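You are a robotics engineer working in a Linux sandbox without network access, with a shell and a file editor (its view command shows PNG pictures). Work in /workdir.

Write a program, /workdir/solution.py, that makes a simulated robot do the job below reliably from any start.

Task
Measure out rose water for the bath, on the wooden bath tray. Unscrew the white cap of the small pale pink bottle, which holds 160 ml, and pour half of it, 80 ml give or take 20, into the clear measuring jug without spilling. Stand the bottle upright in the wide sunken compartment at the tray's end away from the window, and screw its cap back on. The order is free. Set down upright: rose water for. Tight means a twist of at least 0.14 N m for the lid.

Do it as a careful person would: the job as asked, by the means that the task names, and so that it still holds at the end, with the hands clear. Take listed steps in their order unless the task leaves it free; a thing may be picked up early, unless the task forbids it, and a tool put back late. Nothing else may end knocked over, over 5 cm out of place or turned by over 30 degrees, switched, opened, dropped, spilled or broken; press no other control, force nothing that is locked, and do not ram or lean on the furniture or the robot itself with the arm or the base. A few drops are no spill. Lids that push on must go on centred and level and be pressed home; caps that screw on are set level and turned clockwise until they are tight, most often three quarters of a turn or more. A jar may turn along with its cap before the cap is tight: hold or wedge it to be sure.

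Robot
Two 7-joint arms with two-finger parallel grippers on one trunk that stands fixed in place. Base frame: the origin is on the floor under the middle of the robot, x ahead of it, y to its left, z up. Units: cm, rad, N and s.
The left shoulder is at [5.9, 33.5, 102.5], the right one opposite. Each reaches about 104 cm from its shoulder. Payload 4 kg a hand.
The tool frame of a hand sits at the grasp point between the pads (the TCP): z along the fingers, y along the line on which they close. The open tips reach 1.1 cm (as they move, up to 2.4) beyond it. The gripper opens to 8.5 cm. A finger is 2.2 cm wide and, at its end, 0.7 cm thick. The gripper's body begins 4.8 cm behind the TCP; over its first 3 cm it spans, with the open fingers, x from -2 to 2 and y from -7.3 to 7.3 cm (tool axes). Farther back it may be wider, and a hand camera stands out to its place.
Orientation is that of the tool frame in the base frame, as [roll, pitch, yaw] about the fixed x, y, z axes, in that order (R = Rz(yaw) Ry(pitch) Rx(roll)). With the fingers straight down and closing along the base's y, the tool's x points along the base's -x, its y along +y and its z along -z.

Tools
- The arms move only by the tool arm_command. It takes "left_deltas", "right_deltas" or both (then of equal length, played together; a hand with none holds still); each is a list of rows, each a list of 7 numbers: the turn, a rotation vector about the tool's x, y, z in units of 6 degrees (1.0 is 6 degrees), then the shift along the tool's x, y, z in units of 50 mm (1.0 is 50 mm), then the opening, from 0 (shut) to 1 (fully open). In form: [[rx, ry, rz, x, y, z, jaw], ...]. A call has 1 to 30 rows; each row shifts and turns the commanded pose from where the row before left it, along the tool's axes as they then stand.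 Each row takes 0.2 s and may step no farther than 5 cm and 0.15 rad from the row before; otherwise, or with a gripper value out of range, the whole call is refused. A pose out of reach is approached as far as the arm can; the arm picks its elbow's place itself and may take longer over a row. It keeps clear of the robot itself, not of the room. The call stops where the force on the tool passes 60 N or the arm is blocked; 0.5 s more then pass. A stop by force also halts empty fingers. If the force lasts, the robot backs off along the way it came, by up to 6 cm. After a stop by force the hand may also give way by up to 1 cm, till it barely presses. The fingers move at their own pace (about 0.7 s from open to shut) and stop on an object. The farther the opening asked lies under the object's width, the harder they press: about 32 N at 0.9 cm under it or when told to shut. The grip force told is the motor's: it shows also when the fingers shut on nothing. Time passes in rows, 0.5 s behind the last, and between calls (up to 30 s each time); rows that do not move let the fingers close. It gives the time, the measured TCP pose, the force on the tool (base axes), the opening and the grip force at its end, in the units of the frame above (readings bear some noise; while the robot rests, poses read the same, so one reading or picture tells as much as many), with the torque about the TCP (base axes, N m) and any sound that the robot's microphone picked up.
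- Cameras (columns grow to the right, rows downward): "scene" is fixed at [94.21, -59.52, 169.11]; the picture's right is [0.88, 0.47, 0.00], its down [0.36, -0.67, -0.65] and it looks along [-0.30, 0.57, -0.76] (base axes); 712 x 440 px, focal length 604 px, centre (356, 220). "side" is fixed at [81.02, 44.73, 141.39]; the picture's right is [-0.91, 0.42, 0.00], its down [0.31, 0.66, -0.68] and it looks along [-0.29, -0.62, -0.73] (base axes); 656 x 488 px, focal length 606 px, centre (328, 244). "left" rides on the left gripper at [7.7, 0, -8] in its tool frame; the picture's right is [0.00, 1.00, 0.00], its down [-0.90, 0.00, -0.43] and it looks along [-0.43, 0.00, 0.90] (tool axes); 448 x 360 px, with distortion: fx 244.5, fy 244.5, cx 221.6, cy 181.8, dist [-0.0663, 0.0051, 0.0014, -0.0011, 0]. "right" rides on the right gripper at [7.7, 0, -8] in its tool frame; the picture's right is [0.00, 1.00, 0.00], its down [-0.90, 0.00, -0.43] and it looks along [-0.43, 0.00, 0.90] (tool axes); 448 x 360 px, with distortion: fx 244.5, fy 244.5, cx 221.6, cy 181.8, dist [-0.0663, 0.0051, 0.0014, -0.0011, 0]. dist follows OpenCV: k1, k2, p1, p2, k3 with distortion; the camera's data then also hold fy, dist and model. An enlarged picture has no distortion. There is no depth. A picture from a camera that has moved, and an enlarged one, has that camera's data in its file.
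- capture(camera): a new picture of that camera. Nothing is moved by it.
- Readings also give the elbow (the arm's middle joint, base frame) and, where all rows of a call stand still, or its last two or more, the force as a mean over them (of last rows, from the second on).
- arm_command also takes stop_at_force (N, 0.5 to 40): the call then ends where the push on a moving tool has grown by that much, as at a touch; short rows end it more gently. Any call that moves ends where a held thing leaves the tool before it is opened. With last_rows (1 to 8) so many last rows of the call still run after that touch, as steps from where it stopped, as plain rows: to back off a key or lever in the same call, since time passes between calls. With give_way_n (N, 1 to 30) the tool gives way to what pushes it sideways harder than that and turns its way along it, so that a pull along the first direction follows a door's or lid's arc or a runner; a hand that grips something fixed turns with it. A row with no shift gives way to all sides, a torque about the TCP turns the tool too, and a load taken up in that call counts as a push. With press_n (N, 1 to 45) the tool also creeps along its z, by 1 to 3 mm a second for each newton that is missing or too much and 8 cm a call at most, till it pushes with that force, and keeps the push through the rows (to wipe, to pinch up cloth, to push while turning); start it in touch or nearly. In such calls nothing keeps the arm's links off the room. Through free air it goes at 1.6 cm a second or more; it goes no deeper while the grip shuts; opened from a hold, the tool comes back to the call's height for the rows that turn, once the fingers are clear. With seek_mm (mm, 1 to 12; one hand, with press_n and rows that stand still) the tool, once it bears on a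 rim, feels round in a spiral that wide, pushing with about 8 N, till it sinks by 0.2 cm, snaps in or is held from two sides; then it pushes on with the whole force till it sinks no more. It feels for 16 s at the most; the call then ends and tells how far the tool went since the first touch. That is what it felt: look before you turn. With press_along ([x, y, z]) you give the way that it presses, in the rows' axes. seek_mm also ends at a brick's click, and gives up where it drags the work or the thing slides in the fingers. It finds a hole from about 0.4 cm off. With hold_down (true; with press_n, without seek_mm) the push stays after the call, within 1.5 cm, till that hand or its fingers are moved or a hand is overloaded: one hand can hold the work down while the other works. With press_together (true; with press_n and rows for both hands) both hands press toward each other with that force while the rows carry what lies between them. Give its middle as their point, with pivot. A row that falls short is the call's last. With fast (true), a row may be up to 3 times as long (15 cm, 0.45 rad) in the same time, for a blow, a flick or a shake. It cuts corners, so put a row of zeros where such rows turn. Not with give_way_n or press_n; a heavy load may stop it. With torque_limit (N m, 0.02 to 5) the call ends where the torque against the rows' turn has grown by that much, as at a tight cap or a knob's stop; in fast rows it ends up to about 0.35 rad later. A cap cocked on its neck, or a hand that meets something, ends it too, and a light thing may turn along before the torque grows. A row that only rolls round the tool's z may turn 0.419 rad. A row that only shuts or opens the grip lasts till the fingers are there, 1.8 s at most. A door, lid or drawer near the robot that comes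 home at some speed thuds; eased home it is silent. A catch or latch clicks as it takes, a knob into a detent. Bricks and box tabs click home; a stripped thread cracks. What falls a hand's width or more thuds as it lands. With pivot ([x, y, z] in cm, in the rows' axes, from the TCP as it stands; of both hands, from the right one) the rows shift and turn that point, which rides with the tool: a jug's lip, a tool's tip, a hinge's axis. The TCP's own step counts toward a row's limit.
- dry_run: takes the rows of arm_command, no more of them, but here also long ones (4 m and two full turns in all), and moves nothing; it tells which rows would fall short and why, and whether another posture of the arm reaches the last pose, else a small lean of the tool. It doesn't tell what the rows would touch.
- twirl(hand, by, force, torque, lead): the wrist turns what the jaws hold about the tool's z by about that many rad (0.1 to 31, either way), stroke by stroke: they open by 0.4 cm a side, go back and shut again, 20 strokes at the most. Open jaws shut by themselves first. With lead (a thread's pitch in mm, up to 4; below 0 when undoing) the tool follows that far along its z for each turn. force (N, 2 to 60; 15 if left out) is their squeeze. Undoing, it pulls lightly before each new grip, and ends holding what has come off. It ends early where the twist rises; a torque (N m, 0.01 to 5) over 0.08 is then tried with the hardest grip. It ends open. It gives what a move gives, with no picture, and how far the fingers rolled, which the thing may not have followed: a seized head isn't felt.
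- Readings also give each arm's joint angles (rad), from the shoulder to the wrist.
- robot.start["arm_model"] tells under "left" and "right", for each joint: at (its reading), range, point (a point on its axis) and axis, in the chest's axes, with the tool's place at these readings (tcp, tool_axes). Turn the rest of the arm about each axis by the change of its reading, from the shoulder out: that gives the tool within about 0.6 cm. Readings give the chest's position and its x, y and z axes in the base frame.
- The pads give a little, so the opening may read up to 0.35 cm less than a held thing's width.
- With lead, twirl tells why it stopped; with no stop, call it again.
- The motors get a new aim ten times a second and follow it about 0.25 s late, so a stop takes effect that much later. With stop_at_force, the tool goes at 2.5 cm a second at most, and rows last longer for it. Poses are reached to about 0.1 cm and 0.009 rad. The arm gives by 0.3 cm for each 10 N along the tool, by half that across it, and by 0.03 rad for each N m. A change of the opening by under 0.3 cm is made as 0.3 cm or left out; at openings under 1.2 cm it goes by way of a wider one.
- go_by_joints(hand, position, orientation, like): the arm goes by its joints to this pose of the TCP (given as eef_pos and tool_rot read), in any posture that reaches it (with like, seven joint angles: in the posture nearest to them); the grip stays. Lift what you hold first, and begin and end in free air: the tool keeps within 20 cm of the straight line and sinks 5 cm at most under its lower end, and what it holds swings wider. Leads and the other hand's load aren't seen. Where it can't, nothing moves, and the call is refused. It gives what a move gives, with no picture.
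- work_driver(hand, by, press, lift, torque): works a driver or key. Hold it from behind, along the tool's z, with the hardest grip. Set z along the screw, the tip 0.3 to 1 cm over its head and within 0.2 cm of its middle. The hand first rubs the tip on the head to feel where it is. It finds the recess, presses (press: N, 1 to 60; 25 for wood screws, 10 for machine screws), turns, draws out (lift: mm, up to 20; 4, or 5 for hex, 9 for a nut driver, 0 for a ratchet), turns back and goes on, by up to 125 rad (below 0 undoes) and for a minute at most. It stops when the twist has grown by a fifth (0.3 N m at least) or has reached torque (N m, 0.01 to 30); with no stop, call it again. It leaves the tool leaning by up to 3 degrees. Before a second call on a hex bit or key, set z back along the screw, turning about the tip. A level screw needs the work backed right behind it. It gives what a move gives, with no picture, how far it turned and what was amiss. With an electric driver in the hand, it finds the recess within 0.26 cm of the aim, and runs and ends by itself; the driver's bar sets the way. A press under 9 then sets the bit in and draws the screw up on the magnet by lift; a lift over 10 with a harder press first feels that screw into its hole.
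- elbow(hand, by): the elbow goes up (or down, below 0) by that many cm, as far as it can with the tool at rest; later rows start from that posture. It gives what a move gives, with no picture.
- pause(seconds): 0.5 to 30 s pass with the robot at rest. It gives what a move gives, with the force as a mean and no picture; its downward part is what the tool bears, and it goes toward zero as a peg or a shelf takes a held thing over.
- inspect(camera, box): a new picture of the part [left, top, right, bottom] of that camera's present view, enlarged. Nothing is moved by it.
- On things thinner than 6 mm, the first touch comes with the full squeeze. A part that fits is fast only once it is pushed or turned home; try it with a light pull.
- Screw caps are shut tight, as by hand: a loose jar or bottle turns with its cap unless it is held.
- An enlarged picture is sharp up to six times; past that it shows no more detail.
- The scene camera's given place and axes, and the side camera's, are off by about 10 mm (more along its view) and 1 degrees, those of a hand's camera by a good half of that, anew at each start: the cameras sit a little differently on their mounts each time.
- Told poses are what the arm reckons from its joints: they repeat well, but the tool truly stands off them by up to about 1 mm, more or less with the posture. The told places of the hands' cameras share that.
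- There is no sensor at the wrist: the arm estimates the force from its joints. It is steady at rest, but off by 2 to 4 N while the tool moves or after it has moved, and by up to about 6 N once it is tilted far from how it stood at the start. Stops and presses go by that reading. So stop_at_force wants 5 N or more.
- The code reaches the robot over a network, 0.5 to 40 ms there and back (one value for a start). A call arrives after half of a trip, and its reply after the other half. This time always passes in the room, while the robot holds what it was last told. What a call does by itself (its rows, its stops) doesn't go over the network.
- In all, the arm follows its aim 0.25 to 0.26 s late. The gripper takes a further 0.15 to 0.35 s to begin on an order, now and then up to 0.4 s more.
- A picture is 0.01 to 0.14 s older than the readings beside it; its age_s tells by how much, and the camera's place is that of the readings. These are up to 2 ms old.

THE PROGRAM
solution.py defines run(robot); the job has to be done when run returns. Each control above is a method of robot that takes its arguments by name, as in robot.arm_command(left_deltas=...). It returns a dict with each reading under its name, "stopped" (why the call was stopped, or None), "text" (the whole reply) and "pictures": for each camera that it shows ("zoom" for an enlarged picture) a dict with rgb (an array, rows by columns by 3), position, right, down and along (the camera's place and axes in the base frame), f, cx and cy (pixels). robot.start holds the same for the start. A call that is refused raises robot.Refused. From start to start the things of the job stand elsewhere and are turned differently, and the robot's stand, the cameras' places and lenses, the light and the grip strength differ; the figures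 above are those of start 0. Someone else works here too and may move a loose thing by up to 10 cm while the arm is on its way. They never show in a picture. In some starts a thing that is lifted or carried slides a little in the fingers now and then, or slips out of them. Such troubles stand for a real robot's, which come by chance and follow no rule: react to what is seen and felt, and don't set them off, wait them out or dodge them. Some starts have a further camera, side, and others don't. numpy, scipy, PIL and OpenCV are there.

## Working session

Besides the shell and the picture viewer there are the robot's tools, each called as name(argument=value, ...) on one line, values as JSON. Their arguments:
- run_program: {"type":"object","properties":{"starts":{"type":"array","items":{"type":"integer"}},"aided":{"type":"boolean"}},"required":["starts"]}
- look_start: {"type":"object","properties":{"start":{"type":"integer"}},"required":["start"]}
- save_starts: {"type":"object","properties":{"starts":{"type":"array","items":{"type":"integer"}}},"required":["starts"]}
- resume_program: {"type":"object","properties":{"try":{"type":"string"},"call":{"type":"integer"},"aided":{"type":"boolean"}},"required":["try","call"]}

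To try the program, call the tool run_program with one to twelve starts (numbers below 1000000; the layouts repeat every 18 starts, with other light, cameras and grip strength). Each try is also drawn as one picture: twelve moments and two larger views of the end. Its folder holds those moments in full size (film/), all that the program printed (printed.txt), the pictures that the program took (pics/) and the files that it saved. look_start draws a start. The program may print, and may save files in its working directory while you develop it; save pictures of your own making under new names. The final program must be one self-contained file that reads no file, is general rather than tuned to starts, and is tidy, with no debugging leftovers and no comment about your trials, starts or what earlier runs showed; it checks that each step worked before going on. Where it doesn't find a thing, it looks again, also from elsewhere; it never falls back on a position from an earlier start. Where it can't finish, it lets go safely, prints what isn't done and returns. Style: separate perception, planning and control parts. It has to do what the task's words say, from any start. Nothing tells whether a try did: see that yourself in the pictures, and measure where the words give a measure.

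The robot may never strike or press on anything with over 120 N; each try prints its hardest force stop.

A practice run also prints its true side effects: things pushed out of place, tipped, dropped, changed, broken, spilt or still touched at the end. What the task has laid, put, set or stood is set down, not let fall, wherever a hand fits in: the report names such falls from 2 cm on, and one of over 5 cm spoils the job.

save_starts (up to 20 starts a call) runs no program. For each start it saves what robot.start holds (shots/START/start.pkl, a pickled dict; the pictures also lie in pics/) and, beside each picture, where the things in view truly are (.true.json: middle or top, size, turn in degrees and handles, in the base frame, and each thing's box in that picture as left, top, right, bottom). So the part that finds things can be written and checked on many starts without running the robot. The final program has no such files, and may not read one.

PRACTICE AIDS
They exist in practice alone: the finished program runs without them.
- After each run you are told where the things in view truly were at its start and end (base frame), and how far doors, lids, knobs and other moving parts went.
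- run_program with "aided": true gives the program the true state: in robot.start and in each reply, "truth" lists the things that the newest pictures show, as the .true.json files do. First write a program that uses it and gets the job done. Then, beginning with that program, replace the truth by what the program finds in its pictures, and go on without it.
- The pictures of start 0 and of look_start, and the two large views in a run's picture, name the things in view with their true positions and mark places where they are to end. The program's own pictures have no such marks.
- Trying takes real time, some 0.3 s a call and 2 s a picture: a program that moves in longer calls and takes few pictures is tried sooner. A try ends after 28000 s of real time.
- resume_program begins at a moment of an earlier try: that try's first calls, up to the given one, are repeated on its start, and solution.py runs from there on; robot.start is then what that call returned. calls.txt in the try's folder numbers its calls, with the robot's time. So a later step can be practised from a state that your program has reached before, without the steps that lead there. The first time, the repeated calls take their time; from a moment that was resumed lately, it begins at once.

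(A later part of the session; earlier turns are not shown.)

```bash
cd /workdir; sed -n 1,420p dev/sol.py
```

```text
"""Pours half of the rose water into the measuring jug and stands the closed bottle in the tray's end compartment.

The right hand holds the bottle from the side and the left hand works the cap from above. Things are found by
matching their outlines in the hand cameras' pictures. Units: cm, rad, N and ml; places are in the base frame.
"""

from dataclasses import dataclass, field, replace

import cv2
import numpy as np
from scipy.optimize import least_squares
from scipy.spatial.transform import Rotation

UP = np.array([0.0, 0.0, 1.0])

# The job
FULL_ML = 160.0
POUR_ML = 80.0
ALLOWED_ML = 20.0
CAP_TORQUE = 0.3

# The bottle; heights are counted from its foot
BOTTLE_RADIUS = 2.4
LABEL_TOP = 9.0
RING_HEIGHT = 13.0
LIP_HEIGHT = 14.8
CAP_HEIGHT = 15.1
BORE_HEIGHTS = (0.3, 9.6, 10.3, 12.6, LIP_HEIGHT)
BORE_RADII = (2.26, 2.26, 2.2, 1.0, 1.0)
THREAD_LEAD_MM = 3.0
THREAD_TURN = 1.5 * np.pi
BOTTLE_WIDTHS = (1.5, 4.95)
BODY_WIDTHS = (4.3, 4.95)
CAP_WIDTHS = (2.3, 3.1)

# The jug and the tray
JUG_HEIGHT = 11.6
JUG_RADIUS = 4.75
BOARD_HEIGHT = 1.8
COMPARTMENT_HALF_LENGTH = 3.6
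COMPARTMENT_HALF_WIDTH = 8.5

# The hands
FULL_OPENING = 8.5
CAMERA_PLACE = np.array([7.7, 0.0, -8.0])
CAMERA_SIGHT = np.array([-0.43, 0.0, 0.903])
GRIP_HEIGHT = 7.7
GRIP_PITCH = np.radians(7)
WORK_AZIMUTH = np.radians(30)
BODY_OPENING = 6.6
CAP_OPENING = 4.8
CAP_GRIP_DEPTH = 0.85
STANDOFF = 12.0
CARRY_HEIGHT = BOARD_HEIGHT + 2.0

# Joint angles of the left arm that leave its wrist room to roll: over the cap, and watching the jug
CAP_POSTURE = (0.3, 1.0, -0.3, 1.0, 0.3, 1.2, 2.0)
WATCH_POSTURE = (-0.1, 1.0, -0.5, 1.0, 0.5, 1.3, -2.3)


class Unfinished(Exception):
    """A step failed and could not be put right."""


def unit(vectors):
    return vectors / (np.linalg.norm(vectors, axis=-1, keepdims=True) + 1e-12)


def turn(vector):
    return Rotation.from_rotvec(vector).as_matrix()


def heading(azimuth):
    return np.array([np.cos(azimuth), np.sin(azimuth), 0.0])


def flat(vector):
    return vector * np.array([1.0, 1.0, 0.0])


# ======================================================================================================
# Perception
# ======================================================================================================


class View:
    """One picture with its camera; `mount` corrects the told place (cm and rad, in the camera's axes)."""

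    def __init__(self, picture, mount=np.zeros(6)):
        self.rgb = picture["rgb"]
        self.focal = np.array([picture["f"], picture.get("fy", picture["f"])])
        self.centre = np.array([picture["cx"], picture["cy"]]) - 0.5
        self.dist = np.array(picture.get("dist", np.zeros(5)), float)
        self.told_position = np.array(picture["position"], float)
        told = np.column_stack([picture["right"], picture["down"], picture["along"]])
        self.told_axes = Rotation.from_matrix(told).as_matrix()
        self.remount(mount)
        self._slopes = {}

    def remount(self, mount):
        self.position = self.told_position + self.told_axes @ mount[:3]
        self.axes = self.told_axes @ turn(mount[3:])

    def project(self, points):
        local = (points - self.position) @ self.axes
        depth = np.maximum(local[..., 2], 0.5)
        x, y = local[..., 0] / depth, local[..., 1] / depth
        k1, k2, p1, p2, _ = self.dist
        r2 = np.minimum(x * x + y * y, 2.5)
        gain = 1 + k1 * r2 + k2 * r2 * r2
        bent = np.stack([x * gain + 2 * p1 * x * y + p2 * (r2 + 2 * x * x),
                         y * gain + p1 * (r2 + 2 * y * y) + 2 * p2 * x * y], -1)
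        return bent * self.focal + self.centre

    def camera_rays(self, pixels):
        matrix = np.array([[self.focal[0], 0, self.centre[0]], [0, self.focal[1], self.centre[1]], [0, 0, 1]])
        ideal = cv2.undistortPoints(np.asarray(pixels, float).reshape(-1, 1, 2), matrix, self.dist)[:, 0]
        return unit(np.column_stack([ideal, np.ones(len(ideal))]))

    def slopes(self, blur):
        """Change of log colour across one blur width: rows x columns x (3 along u, 3 along v)."""
        if blur not in self._slopes:
            floor = np.float32(0.08 * np.percentile(self.rgb, 95) + 0.1)
            image = cv2.GaussianBlur(np.log(self.rgb.astype(np.float32) + floor), (0, 0), blur)
            along_v, along_u = np.gradient(image, axis=(0, 1))
            self._slopes[blur] = np.concatenate([along_u, along_v], -1) * np.float32(2.5 * np.hypot(blur, 0.7))
        return self._slopes[blur]

    def edge_support(self, points, tangents, sides, blur, knee):
        """0 to 1 for each outline point. sides: 1 if the line's left is brighter, -1 if darker, 0 if either."""
        pixels = self.project(points)
        ahead = unit(self.project(points + 0.02 * tangents) - pixels).astype(np.float32)
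        slopes = sample(self.slopes(blur), pixels)
        across = slopes[..., :3] * ahead[..., 1:] - slopes[..., 3:] * ahead[..., :1]
        along = slopes[..., :3] * ahead[..., :1] + slopes[..., 3:] * ahead[..., 1:]
        step = np.where(sides == 0, np.sqrt((across ** 2).mean(-1)), sides * across.mean(-1))
        step = np.maximum(step - np.sqrt((along ** 2).mean(-1)), 0)
        return step / (step + knee)


def sample(image, pixels):
    """Bilinear values at the pixels; zero outside the picture."""
    rows, columns = image.shape[:2]
    u, v = pixels[..., 0], pixels[..., 1]
    inside = (u >= 0) & (v >= 0) & (u < columns - 1) & (v < rows - 1)
    u, v = np.where(inside, u, 0), np.where(inside, v, 0)
    i, j = v.astype(int), u.astype(int)
    a, b = (v - i).astype(np.float32)[..., None], (u - j).astype(np.float32)[..., None]
    top = image[i, j] * (1 - b) + image[i, j + 1] * b
    bottom = image[i + 1, j] * (1 - b) + image[i + 1, j + 1] * b
    return (top * (1 - a) + bottom * a) * inside[..., None]


def landmarks(view):
    """Rays to the picture's distinct spots and their descriptors, leaving out the hand's own open fingers."""
    grey = cv2.cvtColor(view.rgb, cv2.COLOR_RGB2GRAY).astype(np.float32)
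    grey = (255 * np.sqrt(grey / (np.percentile(grey, 99.5) + 1)).clip(0, 1)).astype(np.uint8)
    rows, columns = grey.shape
    mask = np.full(grey.shape, 255, np.uint8)
    finger = np.array([[0, 0.75], [0.245, 0.54], [0.37, 0.6], [0.335, 1], [0, 1]])
    for corners in (finger, finger * [-1, 1] + [1, 0]):
        cv2.fillPoly(mask, [np.int32(corners * [columns, rows])], 0)
    mask[int(0.93 * rows):] = 0
    detector = cv2.SIFT_create(1500, contrastThreshold=0.012, enable_precise_upscale=True)
    spots, descriptors = detector.detectAndCompute(grey, mask)
    if len(spots) < 2:
        return None
    rays = view.camera_rays([spot.pt for spot in spots])
    return rays, np.sqrt(descriptors / descriptors.sum(1, keepdims=True))


def ray_gap(first, second, first_rays, second_rays):
    """The angle by which each pair of rays from two views misses each other."""
    baseline = second.position - first.position
    second_rays = second_rays @ second.axes.T
    first_normals, second_normals = np.cross(baseline, first_rays @ first.axes.T), np.cross(baseline, second_rays)
    size = np.sqrt((first_normals ** 2).sum(1) + (second_normals ** 2).sum(1)) + 1e-9
    return (first_normals * second_rays).sum(1) / size


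def calibrate_mount(views):
    """How a hand camera truly sits on its mount: rays to the same spots must meet. Corrects the views too."""
    seen = [(view, *marks) for view in views if (marks := landmarks(view))]
    pairs = []
    for index, (first, first_rays, first_marks) in enumerate(seen):
        for second, second_rays, second_marks in seen[:index]:
            likeness = first_marks @ second_marks.T
            partner = likeness.argmax(1)
            unlike = np.sqrt(np.maximum(2 - 2 * np.partition(likeness, -2, axis=1)[:, -2:], 0))
            good = (likeness.argmax(0)[partner] == np.arange(len(partner))) & (unlike[:, 1] < 0.85 * unlike[:, 0])
            good &= np.abs(ray_gap(first, second, first_rays, second_rays[partner])) < 0.06
            pairs.append((first, second, first_rays[good], second_rays[partner[good]]))
    spread = np.array([1, 1, 1, 0.02, 0.02, 0.02])

    def residuals(mount, noise):
        for view in views:
            view.remount(mount)
        gaps = np.concatenate([ray_gap(*pair) for pair in pairs] + [np.zeros(1)]) / noise
        return np.concatenate([np.sign(gaps) * np.sqrt(np.log1p(gaps ** 2)), mount / spread])

    mount = np.zeros(6)
    for noise in (0.02, 0.008, 0.003, 0.0015):
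        mount = least_squares(residuals, mount, args=(noise,), x_scale=spread).x
    for view in views:
        view.remount(mount)
    return mount


@dataclass
class RoundOutline:
    """The outline of a round thing; a guess is the point of its axis at height 0.

    arcs: (height, radius, first and last degree from the side that faces the eye, points, side)
    walls: (lower height and radius, upper height and radius, points, side)
    knee: the step in log brightness that counts as half an edge
    enough: the support from which the thing counts as seen
    lean: the turn from upright to how it stands
    """

    arcs: list
    walls: list
    knee: float
    enough: float
    lean: np.ndarray = field(default_factory=lambda: np.eye(3))

    def __call__(self, guesses, eye):
        sight = (eye - guesses) @ self.lean
        distance = np.linalg.norm(sight[:, :2], axis=1, keepdims=True) + 1e-6
        front = (flat(sight) / distance)[:, None]
        flank = np.cross(UP, front)
        points, tangents, sides = [], [], []

        def add(height, radius, angle, forward, rise, spread, side):
            outward = np.cos(angle)[..., None] * front + np.sin(angle)[..., None] * flank
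            points.append(height[..., None] * UP + radius[..., None] * outward)
            tangents.append(forward * np.cross(UP, outward) + rise * UP + spread * outward)
            sides.append(np.full(len(height), side))

        for height, radius, first, last, count, side in self.arcs:
            angle = np.radians(spaced(first, last, count))
            add(np.full(count, height), np.full(count, radius), angle[None], 1, 0, 0, side)
        for (low, low_radius), (high, high_radius), count, side in self.walls:
            flare = (high_radius - low_radius) / (high - low)
            height, radius = spaced(low, high, count), spaced(low_radius, high_radius, count)
            angle = np.arccos(np.clip((radius + flare * (sight[:, 2:] - height)) / distance, -1, 1))
            for sense in (1, -1):
                add(height, radius, sense * angle, 0, sense, sense * flare, side)
        points, tangents = (np.concatenate(vectors, 1) @ self.lean.T for vectors in (points, tangents))
        return guesses[:, None] + points, tangents, np.concatenate(sides)


@dataclass
class SwingingOutline:
    """A round outline that swings about a pivot; a guess is its offset from the pivot when upright, and the angle."""

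    outline: RoundOutline
    pivot: np.ndarray
    hinge: np.ndarray

    def __post_init__(self):
        self.knee, self.enough = self.outline.knee, self.outline.enough

    def __call__(self, guesses, eye):
        back = turn(-guesses[:, 3:] * self.hinge)
        points, tangents, sides = self.outline(guesses[:, :3], back @ (eye - self.pivot))
        return self.pivot + points @ back, tangents @ back, sides


@dataclass
class StraightOutline:
    """The outline of a level thing with straight edges; a guess is its origin and its yaw.

    edges: (degrees that it faces, distance from the origin, first and last cm along it, points, side,
            its height as seen from within, and as seen from without)
    """

    edges: list
    knee: float
    enough: float

    def __call__(self, guesses, eye):
        points, tangents, sides = [], [], []
        for facing, distance, first, last, count, side, from_within, from_without in self.edges:
            yaw = guesses[:, 3] + np.radians(facing)
            outward = np.column_stack([np.cos(yaw), np.sin(yaw), np.zeros(len(yaw))])
            forward = np.cross(UP, outward)[:, None]
            middle = guesses[:, :3] + distance * outward
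            outside = ((eye - middle) * outward).sum(1, keepdims=True) > 0
            middle = middle + UP * np.where(outside, from_without, from_within)
            points.append(middle[:, None] + spaced(first, last, count)[:, None] * forward)
            tangents.append(np.repeat(forward, count, 1))
            sides.append(np.full(count, side))
        return np.concatenate(points, 1), np.concatenate(tangents, 1), np.concatenate(sides)


# The tray's origin is the middle of the compartment's floor; the jug's is its foot; the cap's is its top.
TRAY_RIM = [(-90, 11.45, -8.5, 20, 16, -1, 2.5, -1), (90, 11.45, -20, 8.5, 16, -1, 2.5, -1),
            (180, 8.7, -11.4, 11.4, 16, -1, 2.5, -1)]
TRAY_BARS = [(180, 7.55, -10, 10, 10, -1, 2.5, 2.5), (180, 5.2, -9, 9, 10, 1, 2.5, 2.5),
             (180, 4.1, -9, 9, 10, -1, 2.5, 2.5)]
TRAY_AFAR = StraightOutline(TRAY_RIM, knee=0.4, enough=0.42)
TRAY = StraightOutline(TRAY_RIM + TRAY_BARS, knee=0.3, enough=0.38)
JUG = RoundOutline([(JUG_HEIGHT, JUG_RADIUS, 0, 360, 32, 0), (0.2, 3.8, -80, 80, 12, 1)],
                   [((0.5, 3.85), (11.4, JUG_RADIUS), 10, 0)], knee=0.15, enough=0.42)
CAP_AFAR = RoundOutline([(0, 1.38, 90, 270, 14, 1), (-1.6, 1.4, -80, 80, 10, 1)],
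                        [((-1.5, 1.4), (-0.1, 1.4), 2, 1)], knee=0.25, enough=0.35)
RING_AFAR = RoundOutline([(0, 1.39, 0, 360, 24, 1), (0.1, 1.1, -90, 90, 10, -1)], [], knee=0.2, enough=0.35)
CAP = RoundOutline([(-0.03, 1.35, 95, 265, 16, 0), (-1.6, 1.36, -80, 80, 14, 1), (-2.1, 1.39, -70, 70, 12, 1)],
                   [((-1.5, 1.38), (-0.15, 1.38), 8, 0)], knee=0.15, enough=0.45)
CAP_AT_ANY_LEAN = RoundOutline([(-0.05, 1.38, 0, 360, 32, 1), (-1.6, 1.36, -70, 70, 8, 1)],
                               [((-1.5, 1.38), (-0.15, 1.38), 3, 1)], knee=0.15, enough=0.3)
RING = RoundOutline([(-0.1, 1.39, -85, 85, 20, 1), (0.05, 1.39, 85, 125, 4, 1), (0.05, 1.39, -125, -85, 4, 1),
                     (0.1, 1.13, -75, 75, 12, -1)],
                    [((0.3, 1.1), (1.7, 1.1), 4, 0), ((-2.5, 2.3), (-0.5, 1.22), 6, 0)], knee=0.12, enough=0.4)


def spaced(first, last, count):
    return first + (last - first) * (np.arange(count) + 0.5) / count


def lattice(counts):
    """All whole-number points that lie no farther from zero than the counts."""
    lines = [np.arange(-count, count + 1.0) for count in np.floor(np.asarray(counts) + 1e-6)]
    return np.stack(np.meshgrid(*lines, indexing="ij"), -1).reshape(-1, len(lines))


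def support(views, outline, guesses, blur):
    """The mean edge support of each guess over all views."""
    scores = np.zeros(len(guesses))
    for first in range(0, len(guesses), 1500):
        part = slice(first, first + 1500)
        for view in views:
            scores[part] += view.edge_support(*outline(guesses[part], view.position), blur, outline.knee).mean(1)
    return scores / len(views)


def search(views, outline, centre, reach, grain, axes, blurs=(2, 1)):
    """The best supported place of an outline in a box, or None if even that is too weak.

    The box has the half sizes `reach` along `axes`. Guesses are spread over it in the steps that are the columns
    of `grain`; the leading ones then climb to their summits, in a blurred picture first and a sharp one last.
    """
    def score(cells, blur):
        offsets = cells @ grain.T
        inside = (np.abs(offsets) <= np.add(reach, 1e-6)).all(1)
        scores = np.full(len(cells), -1.0)
        scores[inside] = support(views, outline, centre + offsets[inside] @ axes.T, blur)
        return scores

    def climb(cell, size, blur):
        moves = lattice(np.ones(len(cell)))
        for stride in size / np.array([1, 2, 4, 8]):
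            for _ in range(8):
                scores = score(cell + stride * moves, blur)
                if scores.max() <= scores[len(moves) // 2]:
                    break
                cell = cell + stride * moves[scores.argmax()]
        return cell, scores.max()

    cells = lattice(np.abs(np.linalg.inv(grain)) @ reach)
    coarse = score(cells, blurs[0])
    summits = []
    while len(summits) < 6 and coarse.max() >= 0:
        cell = cells[coarse.argmax()]
        coarse[(np.abs(cells - cell) <= 2).all(1)] = -1
        summits.append(climb(climb(cell, 0.5, blurs[0])[0], 0.25, blurs[1]))
    cell, best = max(summits, key=lambda summit: summit[1])
    return centre + axes @ grain @ cell if best >= outline.enough else None


@dataclass
class Tray:
    """The tray's end compartment: the middle of its floor, and the way that the tray runs."""

    centre: np.ndarray
    yaw: float

    @property
    def axes(self):
        return turn(self.yaw * UP)

    def point(self, along, across, height=0.0):
        return self.centre + self.axes @ np.array([along, across, height])

    def local(self, point):
        return (point - self.centre) @ self.axes

    def sunken_at(self, point):
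        along, across, _ = np.abs(self.local(point))
        return along < COMPARTMENT_HALF_LENGTH - 1.2 and across < COMPARTMENT_HALF_WIDTH - 1.2

    def ground_under(self, point):
        along, across, _ = self.local(point)
        return self.point(along, across, 0 if abs(along) < COMPARTMENT_HALF_LENGTH else BOARD_HEIGHT)


def find_tray_afar(views):
    """The tray's near end, roughly, anywhere within the arms' reach ahead of the robot."""
    found = search(views, TRAY_AFAR, np.array([66.0, 0, 57, 0]), [24, 24, 4, 0.25],
                   np.diag([1.5, 1.5, 3, 0.08]), np.eye(4), blurs=(4, 2))
    return None if found is None else Tray(found[:3], found[3])


def find_tray(views, rough):
    found = search(views, TRAY, np.append(rough.centre, rough.yaw), [3, 2.1, 3, 0.06],
                   np.diag([0.5, 0.7, 1, 0.03]), np.eye(4))
    return None if found is None else Tray(found[:3], found[3])


def find_jug(views, tray):
    """The foot of the jug, anywhere on the tray's near part."""
    return search(views, JUG, tray.point(12, 0, BOARD_HEIGHT), [18, 12, 1.2], np.diag([0.6, 0.6, 1]), tray.axes)


def shows_jug(view, foot, enough):
    """Whether a single view shows the jug within 2 cm of its place."""
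    found = search([view], replace(JUG, enough=enough), foot, [2, 2, 0.9], np.diag([0.6, 0.6, 0.9]), np.eye(3))
    return found is not None
```

```bash
cd /workdir; sed -n 420,850p dev/sol.py
```

```text
def find_bottle(views, tray, closed):
    """The foot of the standing bottle, anywhere on the tray's near part, going by its cap or its neck ring."""
    outline, height = (CAP_AFAR, CAP_HEIGHT) if closed else (RING_AFAR, RING_HEIGHT)
    centre = tray.point(10, 0, height + BOARD_HEIGHT / 2)
    found = search(views, outline, centre, [18, 12, 2.0], np.diag([0.5, 0.5, BOARD_HEIGHT / 2]), tray.axes)
    return None if found is None else found - height * UP


def find_close_by(view, outline, expected, reach):
    """A small thing in one close view; `reach` is how far it may be off: away from the eye, sideways and up."""
    sight = expected - view.position
    distance = np.linalg.norm(sight)
    away = unit(flat(sight))
    axes = np.column_stack([away, np.cross(UP, away), UP])
    along, sideways = sight @ axes / distance, np.array([0.0, 1.0, 0.0])
    fine = 3 * distance / view.focal[0]
    coarse = min(0.7 * fine * distance, 0.6)
    grain = np.column_stack([coarse * along, fine * sideways, fine * np.cross(along, sideways)])
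    return search([view], outline, expected, reach, grain, axes, blurs=(2.5, 1))


def find_swung_bottle(view, pads, hinge):
    """The foot and the axis of a closed bottle that has slid down and swung about the pads' line; or None."""
    axes = np.eye(4)
    axes[:3, :3] = np.column_stack([np.cross(hinge, UP), hinge, UP])
    centre = np.array([0, 0, CAP_HEIGHT - GRIP_HEIGHT - 1.4, 0])
    found = search([view], SwingingOutline(CAP_AT_ANY_LEAN, pads, hinge), centre, [0.15, 0.3, 2.3, 0.85],
                   np.diag([0.2, 0.1, 0.12, 0.03]), axes, blurs=(3, 1.5))
    if found is None:
        return None
    swing = turn(found[3] * hinge)
    return pads + swing @ (found[:3] - CAP_HEIGHT * UP), swing[:, 2]


def find_level(view, foot, highest):
    """How high the liquid stands in the upright bottle, or None: its far edge is an arc with a calm disc under it."""
    heights = np.arange(1.5, highest, 0.05)
    arcs = [RoundOutline([(height, radius, 125, 235, 40, 0)], [], knee=0.08, enough=0)
            for height, radius in zip(heights, np.interp(heights, BORE_HEIGHTS, BORE_RADII))]
    edges = np.array([support([view], arc, foot[None], 1.5)[0] for arc in arcs])
    scores = np.array([edges[i] - edges[i - 28:i - 6].mean() if i >= 28 else 0 for i in range(len(heights))])
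    scores[np.abs(heights - LABEL_TOP) < 0.4] = 0
    return heights[scores.argmax()] if scores.max() > 0.4 else None


# ======================================================================================================
# Planning
# ======================================================================================================


class ArmModel:
    """The kinematics of one arm, used to choose postures and to keep within reach."""

    def __init__(self, start, side):
        model = start["arm_model"][side]
        chest_axes, chest = np.array(start["chest axes"]).T, np.array(start["chest position"])
        self.rest, self.ranges = np.array(model["at"]), np.array(model["range"])
        self.points = np.array(model["point"]) @ chest_axes.T + chest
        self.pivots = unit(np.array(model["axis"]) @ chest_axes.T)
        self.tcp = chest_axes @ np.array(model["tcp"]) + chest
        self.tool_axes = chest_axes @ np.array(model["tool_axes"]).T
        self.shoulder, elbow, wrist = self.points[[1, 3, 5]]
        self.span = np.linalg.norm(elbow - self.shoulder) + np.linalg.norm(wrist - elbow)
        self.hand_length = np.linalg.norm(self.tcp - wrist)

    def forward(self, joints):
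        """The tool's position and axes, and each joint's point and axis."""
        axes, shift, points, pivots = np.eye(3), np.zeros(3), [], []
        for point, pivot, angle in zip(self.points, self.pivots, joints - self.rest):
            points.append(axes @ point + shift)
            pivots.append(axes @ pivot)
            axes = axes @ turn(pivot * angle)
            shift = points[-1] - axes @ point
        return axes @ self.tcp + shift, axes @ self.tool_axes, np.array(points), np.array(pivots)

    def posture(self, position, axes, seed):
        """Joint angles for a pose, near the seed and with the elbow high in front of the shoulder."""
        elbow = self.shoulder + [24, 0, 38]
        joints = np.array(seed, float)
        for _ in range(120):
            tcp, tool_axes, points, pivots = self.forward(joints)
            error = np.append((position - tcp) / 30, Rotation.from_matrix(axes @ tool_axes.T).as_rotvec())
            jacobian = np.vstack([np.cross(pivots, tcp - points).T / 30, pivots.T])
            lifting = np.append(np.cross(pivots[:3], points[3] - points[:3]) @ (elbow - points[3]) / 900, np.zeros(4))
            change = jacobian.T @ np.linalg.solve(jacobian @ jacobian.T + 1e-4 * np.eye(6), error)
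            change += 0.3 * (lifting - np.linalg.pinv(jacobian) @ jacobian @ lifting)
            joints = np.clip(joints + change / max(1, 5 * np.abs(change).max()), *self.ranges.T)
        return joints

    def slack(self, position, fingers):
        """How much farther the wrist could reach with the TCP here and the fingers pointing that way."""
        return self.span - np.linalg.norm(position - self.hand_length * fingers - self.shoulder)


def side_axes(azimuth, pitch=GRIP_PITCH):
    """Tool axes with the fingers along the azimuth, dipped by the pitch, and the camera on top."""
    fingers = np.cos(pitch) * heading(azimuth) - np.sin(pitch) * UP
    closing = heading(azimuth - np.pi / 2)
    return np.column_stack([np.cross(closing, fingers), closing, fingers])


def down_axes(azimuth):
    """Tool axes with the fingers straight down and the camera toward the azimuth."""
    return side_axes(azimuth, np.pi / 2)


def tipping(direction, angle):
    """The turn that tips an upright thing toward a level direction."""
    return turn(angle * np.cross(UP, direction))


def aimed(axes, target, distance):
    """The pose with these axes from which the hand's camera looks at the target."""
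    return target - axes @ (distance * CAMERA_SIGHT + CAMERA_PLACE), axes


def survey_poses(tray):
    """Views for the right hand: four round the tray's near end, two elsewhere that tell the scale, and a low one."""
    camera_dip = np.arctan2(-CAMERA_SIGHT[0], CAMERA_SIGHT[2])
    views = ((0, 88, 40, 9, -2), (70, 80, 38, 9, -2), (45, 62, 38, 9, -2), (5, 58, 36, 9, -2),
             (10, 66, 40, 11, -16), (15, 48, 50, 33, 0), (28, 45, 35, 9, -2))
    return [aimed(side_axes(tray.yaw + np.radians(azimuth), np.radians(dip) - camera_dip),
                  tray.point(along, across, 3), distance) for azimuth, dip, distance, along, across in views]


def jug_watch_pose(jug, azimuth):
    """Where the left hand waits with the cap: clear of the pour, its camera on the jug."""
    axes = tipping(heading(azimuth), -np.radians(30)) @ down_axes(azimuth + np.pi)
    return aimed(axes, jug + (JUG_HEIGHT + 8) * UP, 33)


def jug_clearance(places, azimuths, opening, jug):
    """The gap between the jug and the bottle with the right hand round it, for each place and azimuth."""
    pad = opening / 2
    flank = np.array([(1.6, pad + 0.8), (-1, pad + 1.3), (-3, pad + 2.4), (-5, 7.3), (-8, 7.3), (-14, 4.5)])
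    hand = np.vstack([flank, flank * [1, -1]])
    to_jug = (jug - places)[..., :2]
    ahead = to_jug[..., 0] * np.cos(azimuths) + to_jug[..., 1] * np.sin(azimuths)
    aside = to_jug[..., 1] * np.cos(azimuths) - to_jug[..., 0] * np.sin(azimuths)
    to_hand = np.hypot(ahead[..., None] - hand[:, 0], aside[..., None] - hand[:, 1]).min(-1)
    return np.minimum(to_hand, np.hypot(ahead, aside) - BOTTLE_RADIUS) - JUG_RADIUS


def grasp_azimuth(foot, jug):
    """The way to come at the bottle: clear of the jug, and else as near to the working azimuth as can be."""
    def cost(azimuth):
        run_in = foot - np.arange(0, 13)[:, None] * heading(azimuth)
        return 2 * abs(azimuth - WORK_AZIMUTH) - min(jug_clearance(run_in, azimuth, BODY_OPENING, jug).min(), 1.5)

    return min(np.radians(np.arange(5, 51, 5)), key=cost)


def carry_route(start, azimuth, end, tray, jug):
    """Places and azimuths that take the bottle round the jug; None where there is no room beside it."""
    share = np.linspace(0, 1, 9)
    azimuths = np.append(np.full(len(share), azimuth), azimuth + share * (WORK_AZIMUTH - azimuth))

    def through(corner):
        return np.vstack([start + share[:, None] * (corner - start), corner + share[:, None] * (end - corner)])

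    def clearance(places):
        return jug_clearance(places, azimuths, 2 * BOTTLE_RADIUS, jug)

    def cost(places):
        length = np.linalg.norm(np.diff(places, axis=0), axis=1).sum()
        return length + 5 * (np.maximum(3 - clearance(places), 0) ** 2).sum()

    corners = [tray.point(along, across) for along in range(-2, 13, 2) for across in range(-8, 9, 2)]
    places = min((through(corner) for corner in corners), key=cost)
    return list(zip(places, azimuths)) if clearance(places).min() > 0 else None


def standing_spot(tray, jug, left_arm):
    """A place in the compartment that the left hand reaches, and the turn by which the bottle must lean for it."""
    def plan(across):
        spot = tray.point(-0.2, across)
        inward = unit(flat(left_arm.shoulder - spot))
        for angle in np.radians(np.arange(0, 8.1, 0.5)):
            lean = tipping(inward, angle)
            if left_arm.slack(spot + lean[:, 2] * (CAP_HEIGHT + 4), -lean[:, 2]) > 1.3:
                break
        crowding = max(2 - jug_clearance(spot, WORK_AZIMUTH, BODY_OPENING, jug), 0)
        return np.degrees(angle) + 0.05 * abs(across) + 10 * crowding, spot, lean

    return min(map(plan, np.linspace(-5, 5, 11)), key=lambda choice: choice[0])[1:]


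def firm_place(tray, foot):
    """The nearest place where the bottle stands with its whole foot, on the board or else in the compartment."""
    along, across, _ = tray.local(foot)
    if along > COMPARTMENT_HALF_LENGTH + BOTTLE_RADIUS:
        return tray.ground_under(foot)
    return tray.point(np.clip(along, -0.4, 0.4), np.clip(across, -5.3, 5.3))


def free_place(tray, things, shoulder):
    """A place on the tray's near end where a hand that leans toward the shoulder stays far from the things."""
    def room(place):
        hand = place + np.array([[0], [4], [10]]) * unit(flat(shoulder - place))
        return min((np.linalg.norm(flat(hand - thing), axis=1) - [3, 7, 7]).min() for thing in things)

    places = [tray.ground_under(tray.point(along, across)) for along in (0, 7) for across in (-6.5, 0, 6.5)]
    return max(places, key=room)


def liquid_below(tilt, surface):
    """The ml inside the tilted bottle that lie under a level plane `surface` cm above the middle of its foot."""
    heights = spaced(BORE_HEIGHTS[0], LIP_HEIGHT, 290)
    radii = np.interp(heights, BORE_HEIGHTS, BORE_RADII)
    chord = np.clip((surface - heights * np.cos(tilt)) / (radii * max(np.sin(tilt), 1e-6)), -1, 1)
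    areas = radii ** 2 * (np.pi - np.arccos(chord) + chord * np.sqrt(1 - chord ** 2))
    return areas.sum() * (heights[1] - heights[0])


def pour_tilt(keep):
    """The tilt at which the stream dies down with `keep` ml left, standing a little above the lip."""
    tilts = np.radians(np.arange(100, 55, -0.25))
    kept = [liquid_below(tilt, LIP_HEIGHT * np.cos(tilt) - BORE_RADII[-1] * np.sin(tilt) + 0.3) for tilt in tilts]
    return np.interp(keep, kept, tilts)


def pour_pose(jug, tilt, held_foot, held_axis):
    """The right hand's pose at one tilt of the pour; the bottle's foot and axis are given in the tool's axes."""
    azimuth = np.radians(20)
    toward = heading(azimuth + np.pi / 2)
    upright = side_axes(azimuth, np.arctan2(-held_axis[2], held_axis[0]))
    lip = held_foot + LIP_HEIGHT * held_axis + BORE_RADII[-1] * toward @ upright
    back = np.interp(np.degrees(tilt), [0, 40, 60], [8, 4, 1.8])
    above = np.interp(np.degrees(tilt), [0, 40, 60, 75, 90], [16.3, 11, 7, 4.5, 3])
    axes = tipping(toward, tilt) @ upright
    return jug - back * toward + (JUG_HEIGHT + above) * UP - axes @ lip, axes


# ======================================================================================================
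# Control
# ======================================================================================================


class Hand:
    """One arm with its gripper and camera."""

    def __init__(self, robot, side):
        self.robot, self.side = robot, side
        self.model = ArmModel(robot.start, side)
        self.opening = FULL_OPENING
        self.mount = np.zeros(6)
        self.note(robot.start)
        self.start_pose = self.position, self.axes

    def note(self, reply):
        self.position = np.array(reply[self.side + "_eef_pos"], float)
        self.axes = Rotation.from_euler("xyz", reply[self.side + "_tool_rot"]).as_matrix()
        self.width = reply[self.side + "_width"]
        self.joints = reply[self.side + "_joint angles"]
        return reply

    def local(self, point):
        return (point - self.position) @ self.axes

    def world(self, point):
        return self.position + self.axes @ point

    def holds(self, widths):
        return self.opening == 0 and widths[0] < self.width < widths[1]

    def follow(self, poses, **options):
        """Passes through the poses, one in each row. Returns why it was stopped, or None."""
        for first in range(0, len(poses), 30):
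            position, axes, rows = self.position, self.axes, []
            for next_position, next_axes in poses[first:first + 30]:
                twist = Rotation.from_matrix(axes.T @ next_axes).as_rotvec() / np.radians(6)
                shift = (next_position - position) @ axes / 5
                rows.append([float(value) for value in (*twist, *shift, self.opening / FULL_OPENING)])
                position, axes = next_position, next_axes
            reply = self.note(self.robot.arm_command(**{self.side + "_deltas": rows}, **options))
            if reply["stopped"]:
                return reply["stopped"]
        return None

    def travel(self, corners, step=2.0, **options):
        """Goes along straight lines from pose to pose. Returns why it was stopped, or None."""
        poses = [(self.position, self.axes)]
        for position, axes in corners:
            start, start_axes = poses[-1]
            twist = Rotation.from_matrix(start_axes.T @ axes).as_rotvec()
            count = int(np.ceil(max(np.linalg.norm(position - start) / step, np.linalg.norm(twist) / 0.12, 1)))
            poses += [(start + share * (position - start), start_axes @ turn(share * twist))
                      for share in np.arange(1, count + 1) / count]
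        return self.follow(poses[1:], **options)

    def shift(self, vector, step=2.0):
        """Goes by a vector, or as far as it can. Returns why it was stopped, or None."""
        return self.travel([(self.position + vector, self.axes)], step)

    def move(self, position, axes=None, step=2.0):
        """Goes straight to a pose through free air."""
        stopped = self.travel([(position, self.axes if axes is None else axes)], step)
        if stopped or np.linalg.norm(self.position - position) > 1.0:
            raise Unfinished(f"the {self.side} hand did not get where it was sent ({stopped or 'out of reach'})")

    def swing(self, position, axes, seed):
        """Goes to a pose by the joints, in a posture like the seed with the elbow high; failing that, straight."""
        like = self.model.posture(position, axes, seed)
        orientation = Rotation.from_matrix(axes).as_euler("xyz")
        try:
            reply = self.note(self.robot.go_by_joints(hand=self.side, position=position.tolist(),
                                                      orientation=orientation.tolist(), like=like.tolist()))
        except self.robot.Refused:
            self.move(position, axes)
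            return
        if reply["stopped"]:
            raise Unfinished(f"the {self.side} arm was stopped on its way ({reply['stopped']})")

    def feel_toward(self, position):
        """Creeps toward a position; True if it touched something on the way."""
        return self.travel([(position, self.axes)], step=0.2, stop_at_force=6) is not None

    def stay(self, rows, **options):
        return self.follow([(self.position, self.axes)] * rows, **options)

    def grip(self, opening):
        self.opening = opening
        self.stay(1)

    def twirl(self, sense, **options):
        """Turns the cap along its thread till something ends that. Returns the angle and why it ended, or None."""
        rolled = 0.0
        for _ in range(3):
            reply = self.note(self.robot.twirl(hand=self.side, by=7.0 * sense, lead=THREAD_LEAD_MM * sense, **options))
            self.opening = 0 if self.width < CAP_WIDTHS[1] else CAP_OPENING
            rolled += reply["fingers rolled"]
            if reply["stopped"]:
                break
        return abs(rolled), reply["stopped"] or ""

    def look(self):
        return View(self.robot.capture(camera=self.side)["pictures"][self.side], self.mount)

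    def zoom(self, point, half_height):
        """An enlarged picture of what lies round a point; the hand's first picture serves to frame it."""
        first = View(self.robot.start["pictures"][self.side], self.mount)
        point = self.start_pose[0] + self.start_pose[1] @ self.local(point)
        size = np.array(first.rgb.shape[1::-1], float)
        half = min(half_height * first.focal[0] / np.linalg.norm(point - first.position) / size[1], 0.5) * size
        middle = np.clip(first.project(point), half, size - half)
        box = [int(value) for value in (*(middle - half), *(middle + half))]
        return View(self.robot.inspect(camera=self.side, box=box)["pictures"]["zoom"], self.mount)

    def find(self, outline, expected, reach):
        """Looks for a small thing near where it is expected; returns its place, or None."""
        return find_close_by(self.zoom(expected, max(reach[1:]) + 2.8), outline, expected, reach)


class Scene:
    """Where the tray and the jug are, as the right hand's camera finds them."""

    def __init__(self, hand):
        self.hand = hand
        self.tray = self.jug = None
        self.jug_rechecked = False

    def survey(self):
        """Finds the tray and the jug, calibrating the camera on the way; returns the bottle's foot."""
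        pictures = self.hand.robot.start["pictures"]
        first = View(pictures["right"])
        rough = find_tray_afar([first, View(pictures["left"])]) or self.look_round_for_tray()
        for _ in range(3):
            views = self.look_from_all_sides(rough)
            self.hand.mount = calibrate_mount([first] + views)
            self.tray = find_tray(views[:4], rough)
            if self.tray:
                return self.find_things(True, views)
            rough = find_tray_afar(views[:4]) or self.look_round_for_tray()
        raise Unfinished("the tray's end compartment was not found")

    def swing(self, position, axes):
        self.hand.swing(position, axes, [0.2, 1.0, -0.1, 1.5, 0.0, -0.9 - 1.2 * axes[2, 2], 0.1])

    def look_round_for_tray(self):
        for across in (-10, 5, -22):
            self.swing(*aimed(side_axes(0, np.radians(60)), np.array([68.0, across, 58]), 50))
            rough = find_tray_afar([self.hand.look()])
            if rough:
                return rough
        raise Unfinished("the bath tray was not found")

    def look_from_all_sides(self, tray):
        views = []
        for pose in survey_poses(tray):
            self.swing(*pose)
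            views.append(self.hand.look())
        return views

    def find_things(self, closed, views=None):
        """Finds the jug and returns the bottle's foot; what isn't in these views is looked for in new ones."""
        for _ in range(3):
            if views is None:
                self.hand.move(*survey_poses(self.tray)[-1])
                views = self.look_from_all_sides(self.tray)
            jug, foot = find_jug(views[:4], self.tray), find_bottle(views[:4], self.tray, closed)
            if jug is not None and foot is not None:
                self.jug_rechecked = self.jug is not None and np.linalg.norm(jug - self.jug) < 0.8
                self.jug = jug
                return foot
            views = None
        raise Unfinished(f"the {'jug' if jug is None else 'bottle'} was not found standing on the tray")

    def jug_in_doubt(self, hand, enough):
        """True if a glance doesn't show the jug in its place, unless a survey has just borne that place out."""
        borne_out, self.jug_rechecked = self.jug_rechecked, False
        return not borne_out and not shows_jug(hand.look(), self.jug, enough)


class Bottle:
    """The bottle, as the right hand finds, holds and moves it."""

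    def __init__(self, hand, scene):
        self.hand, self.scene = hand, scene
        self.closed = True
        self.foot = None
        self.held_foot = self.held_axis = None
        self.lean = np.eye(3)

    @property
    def held(self):
        """Whether the fingers have the bottle at all, be it only by its shoulder or its neck."""
        return self.hand.holds(BOTTLE_WIDTHS)

    @property
    def held_by_body(self):
```

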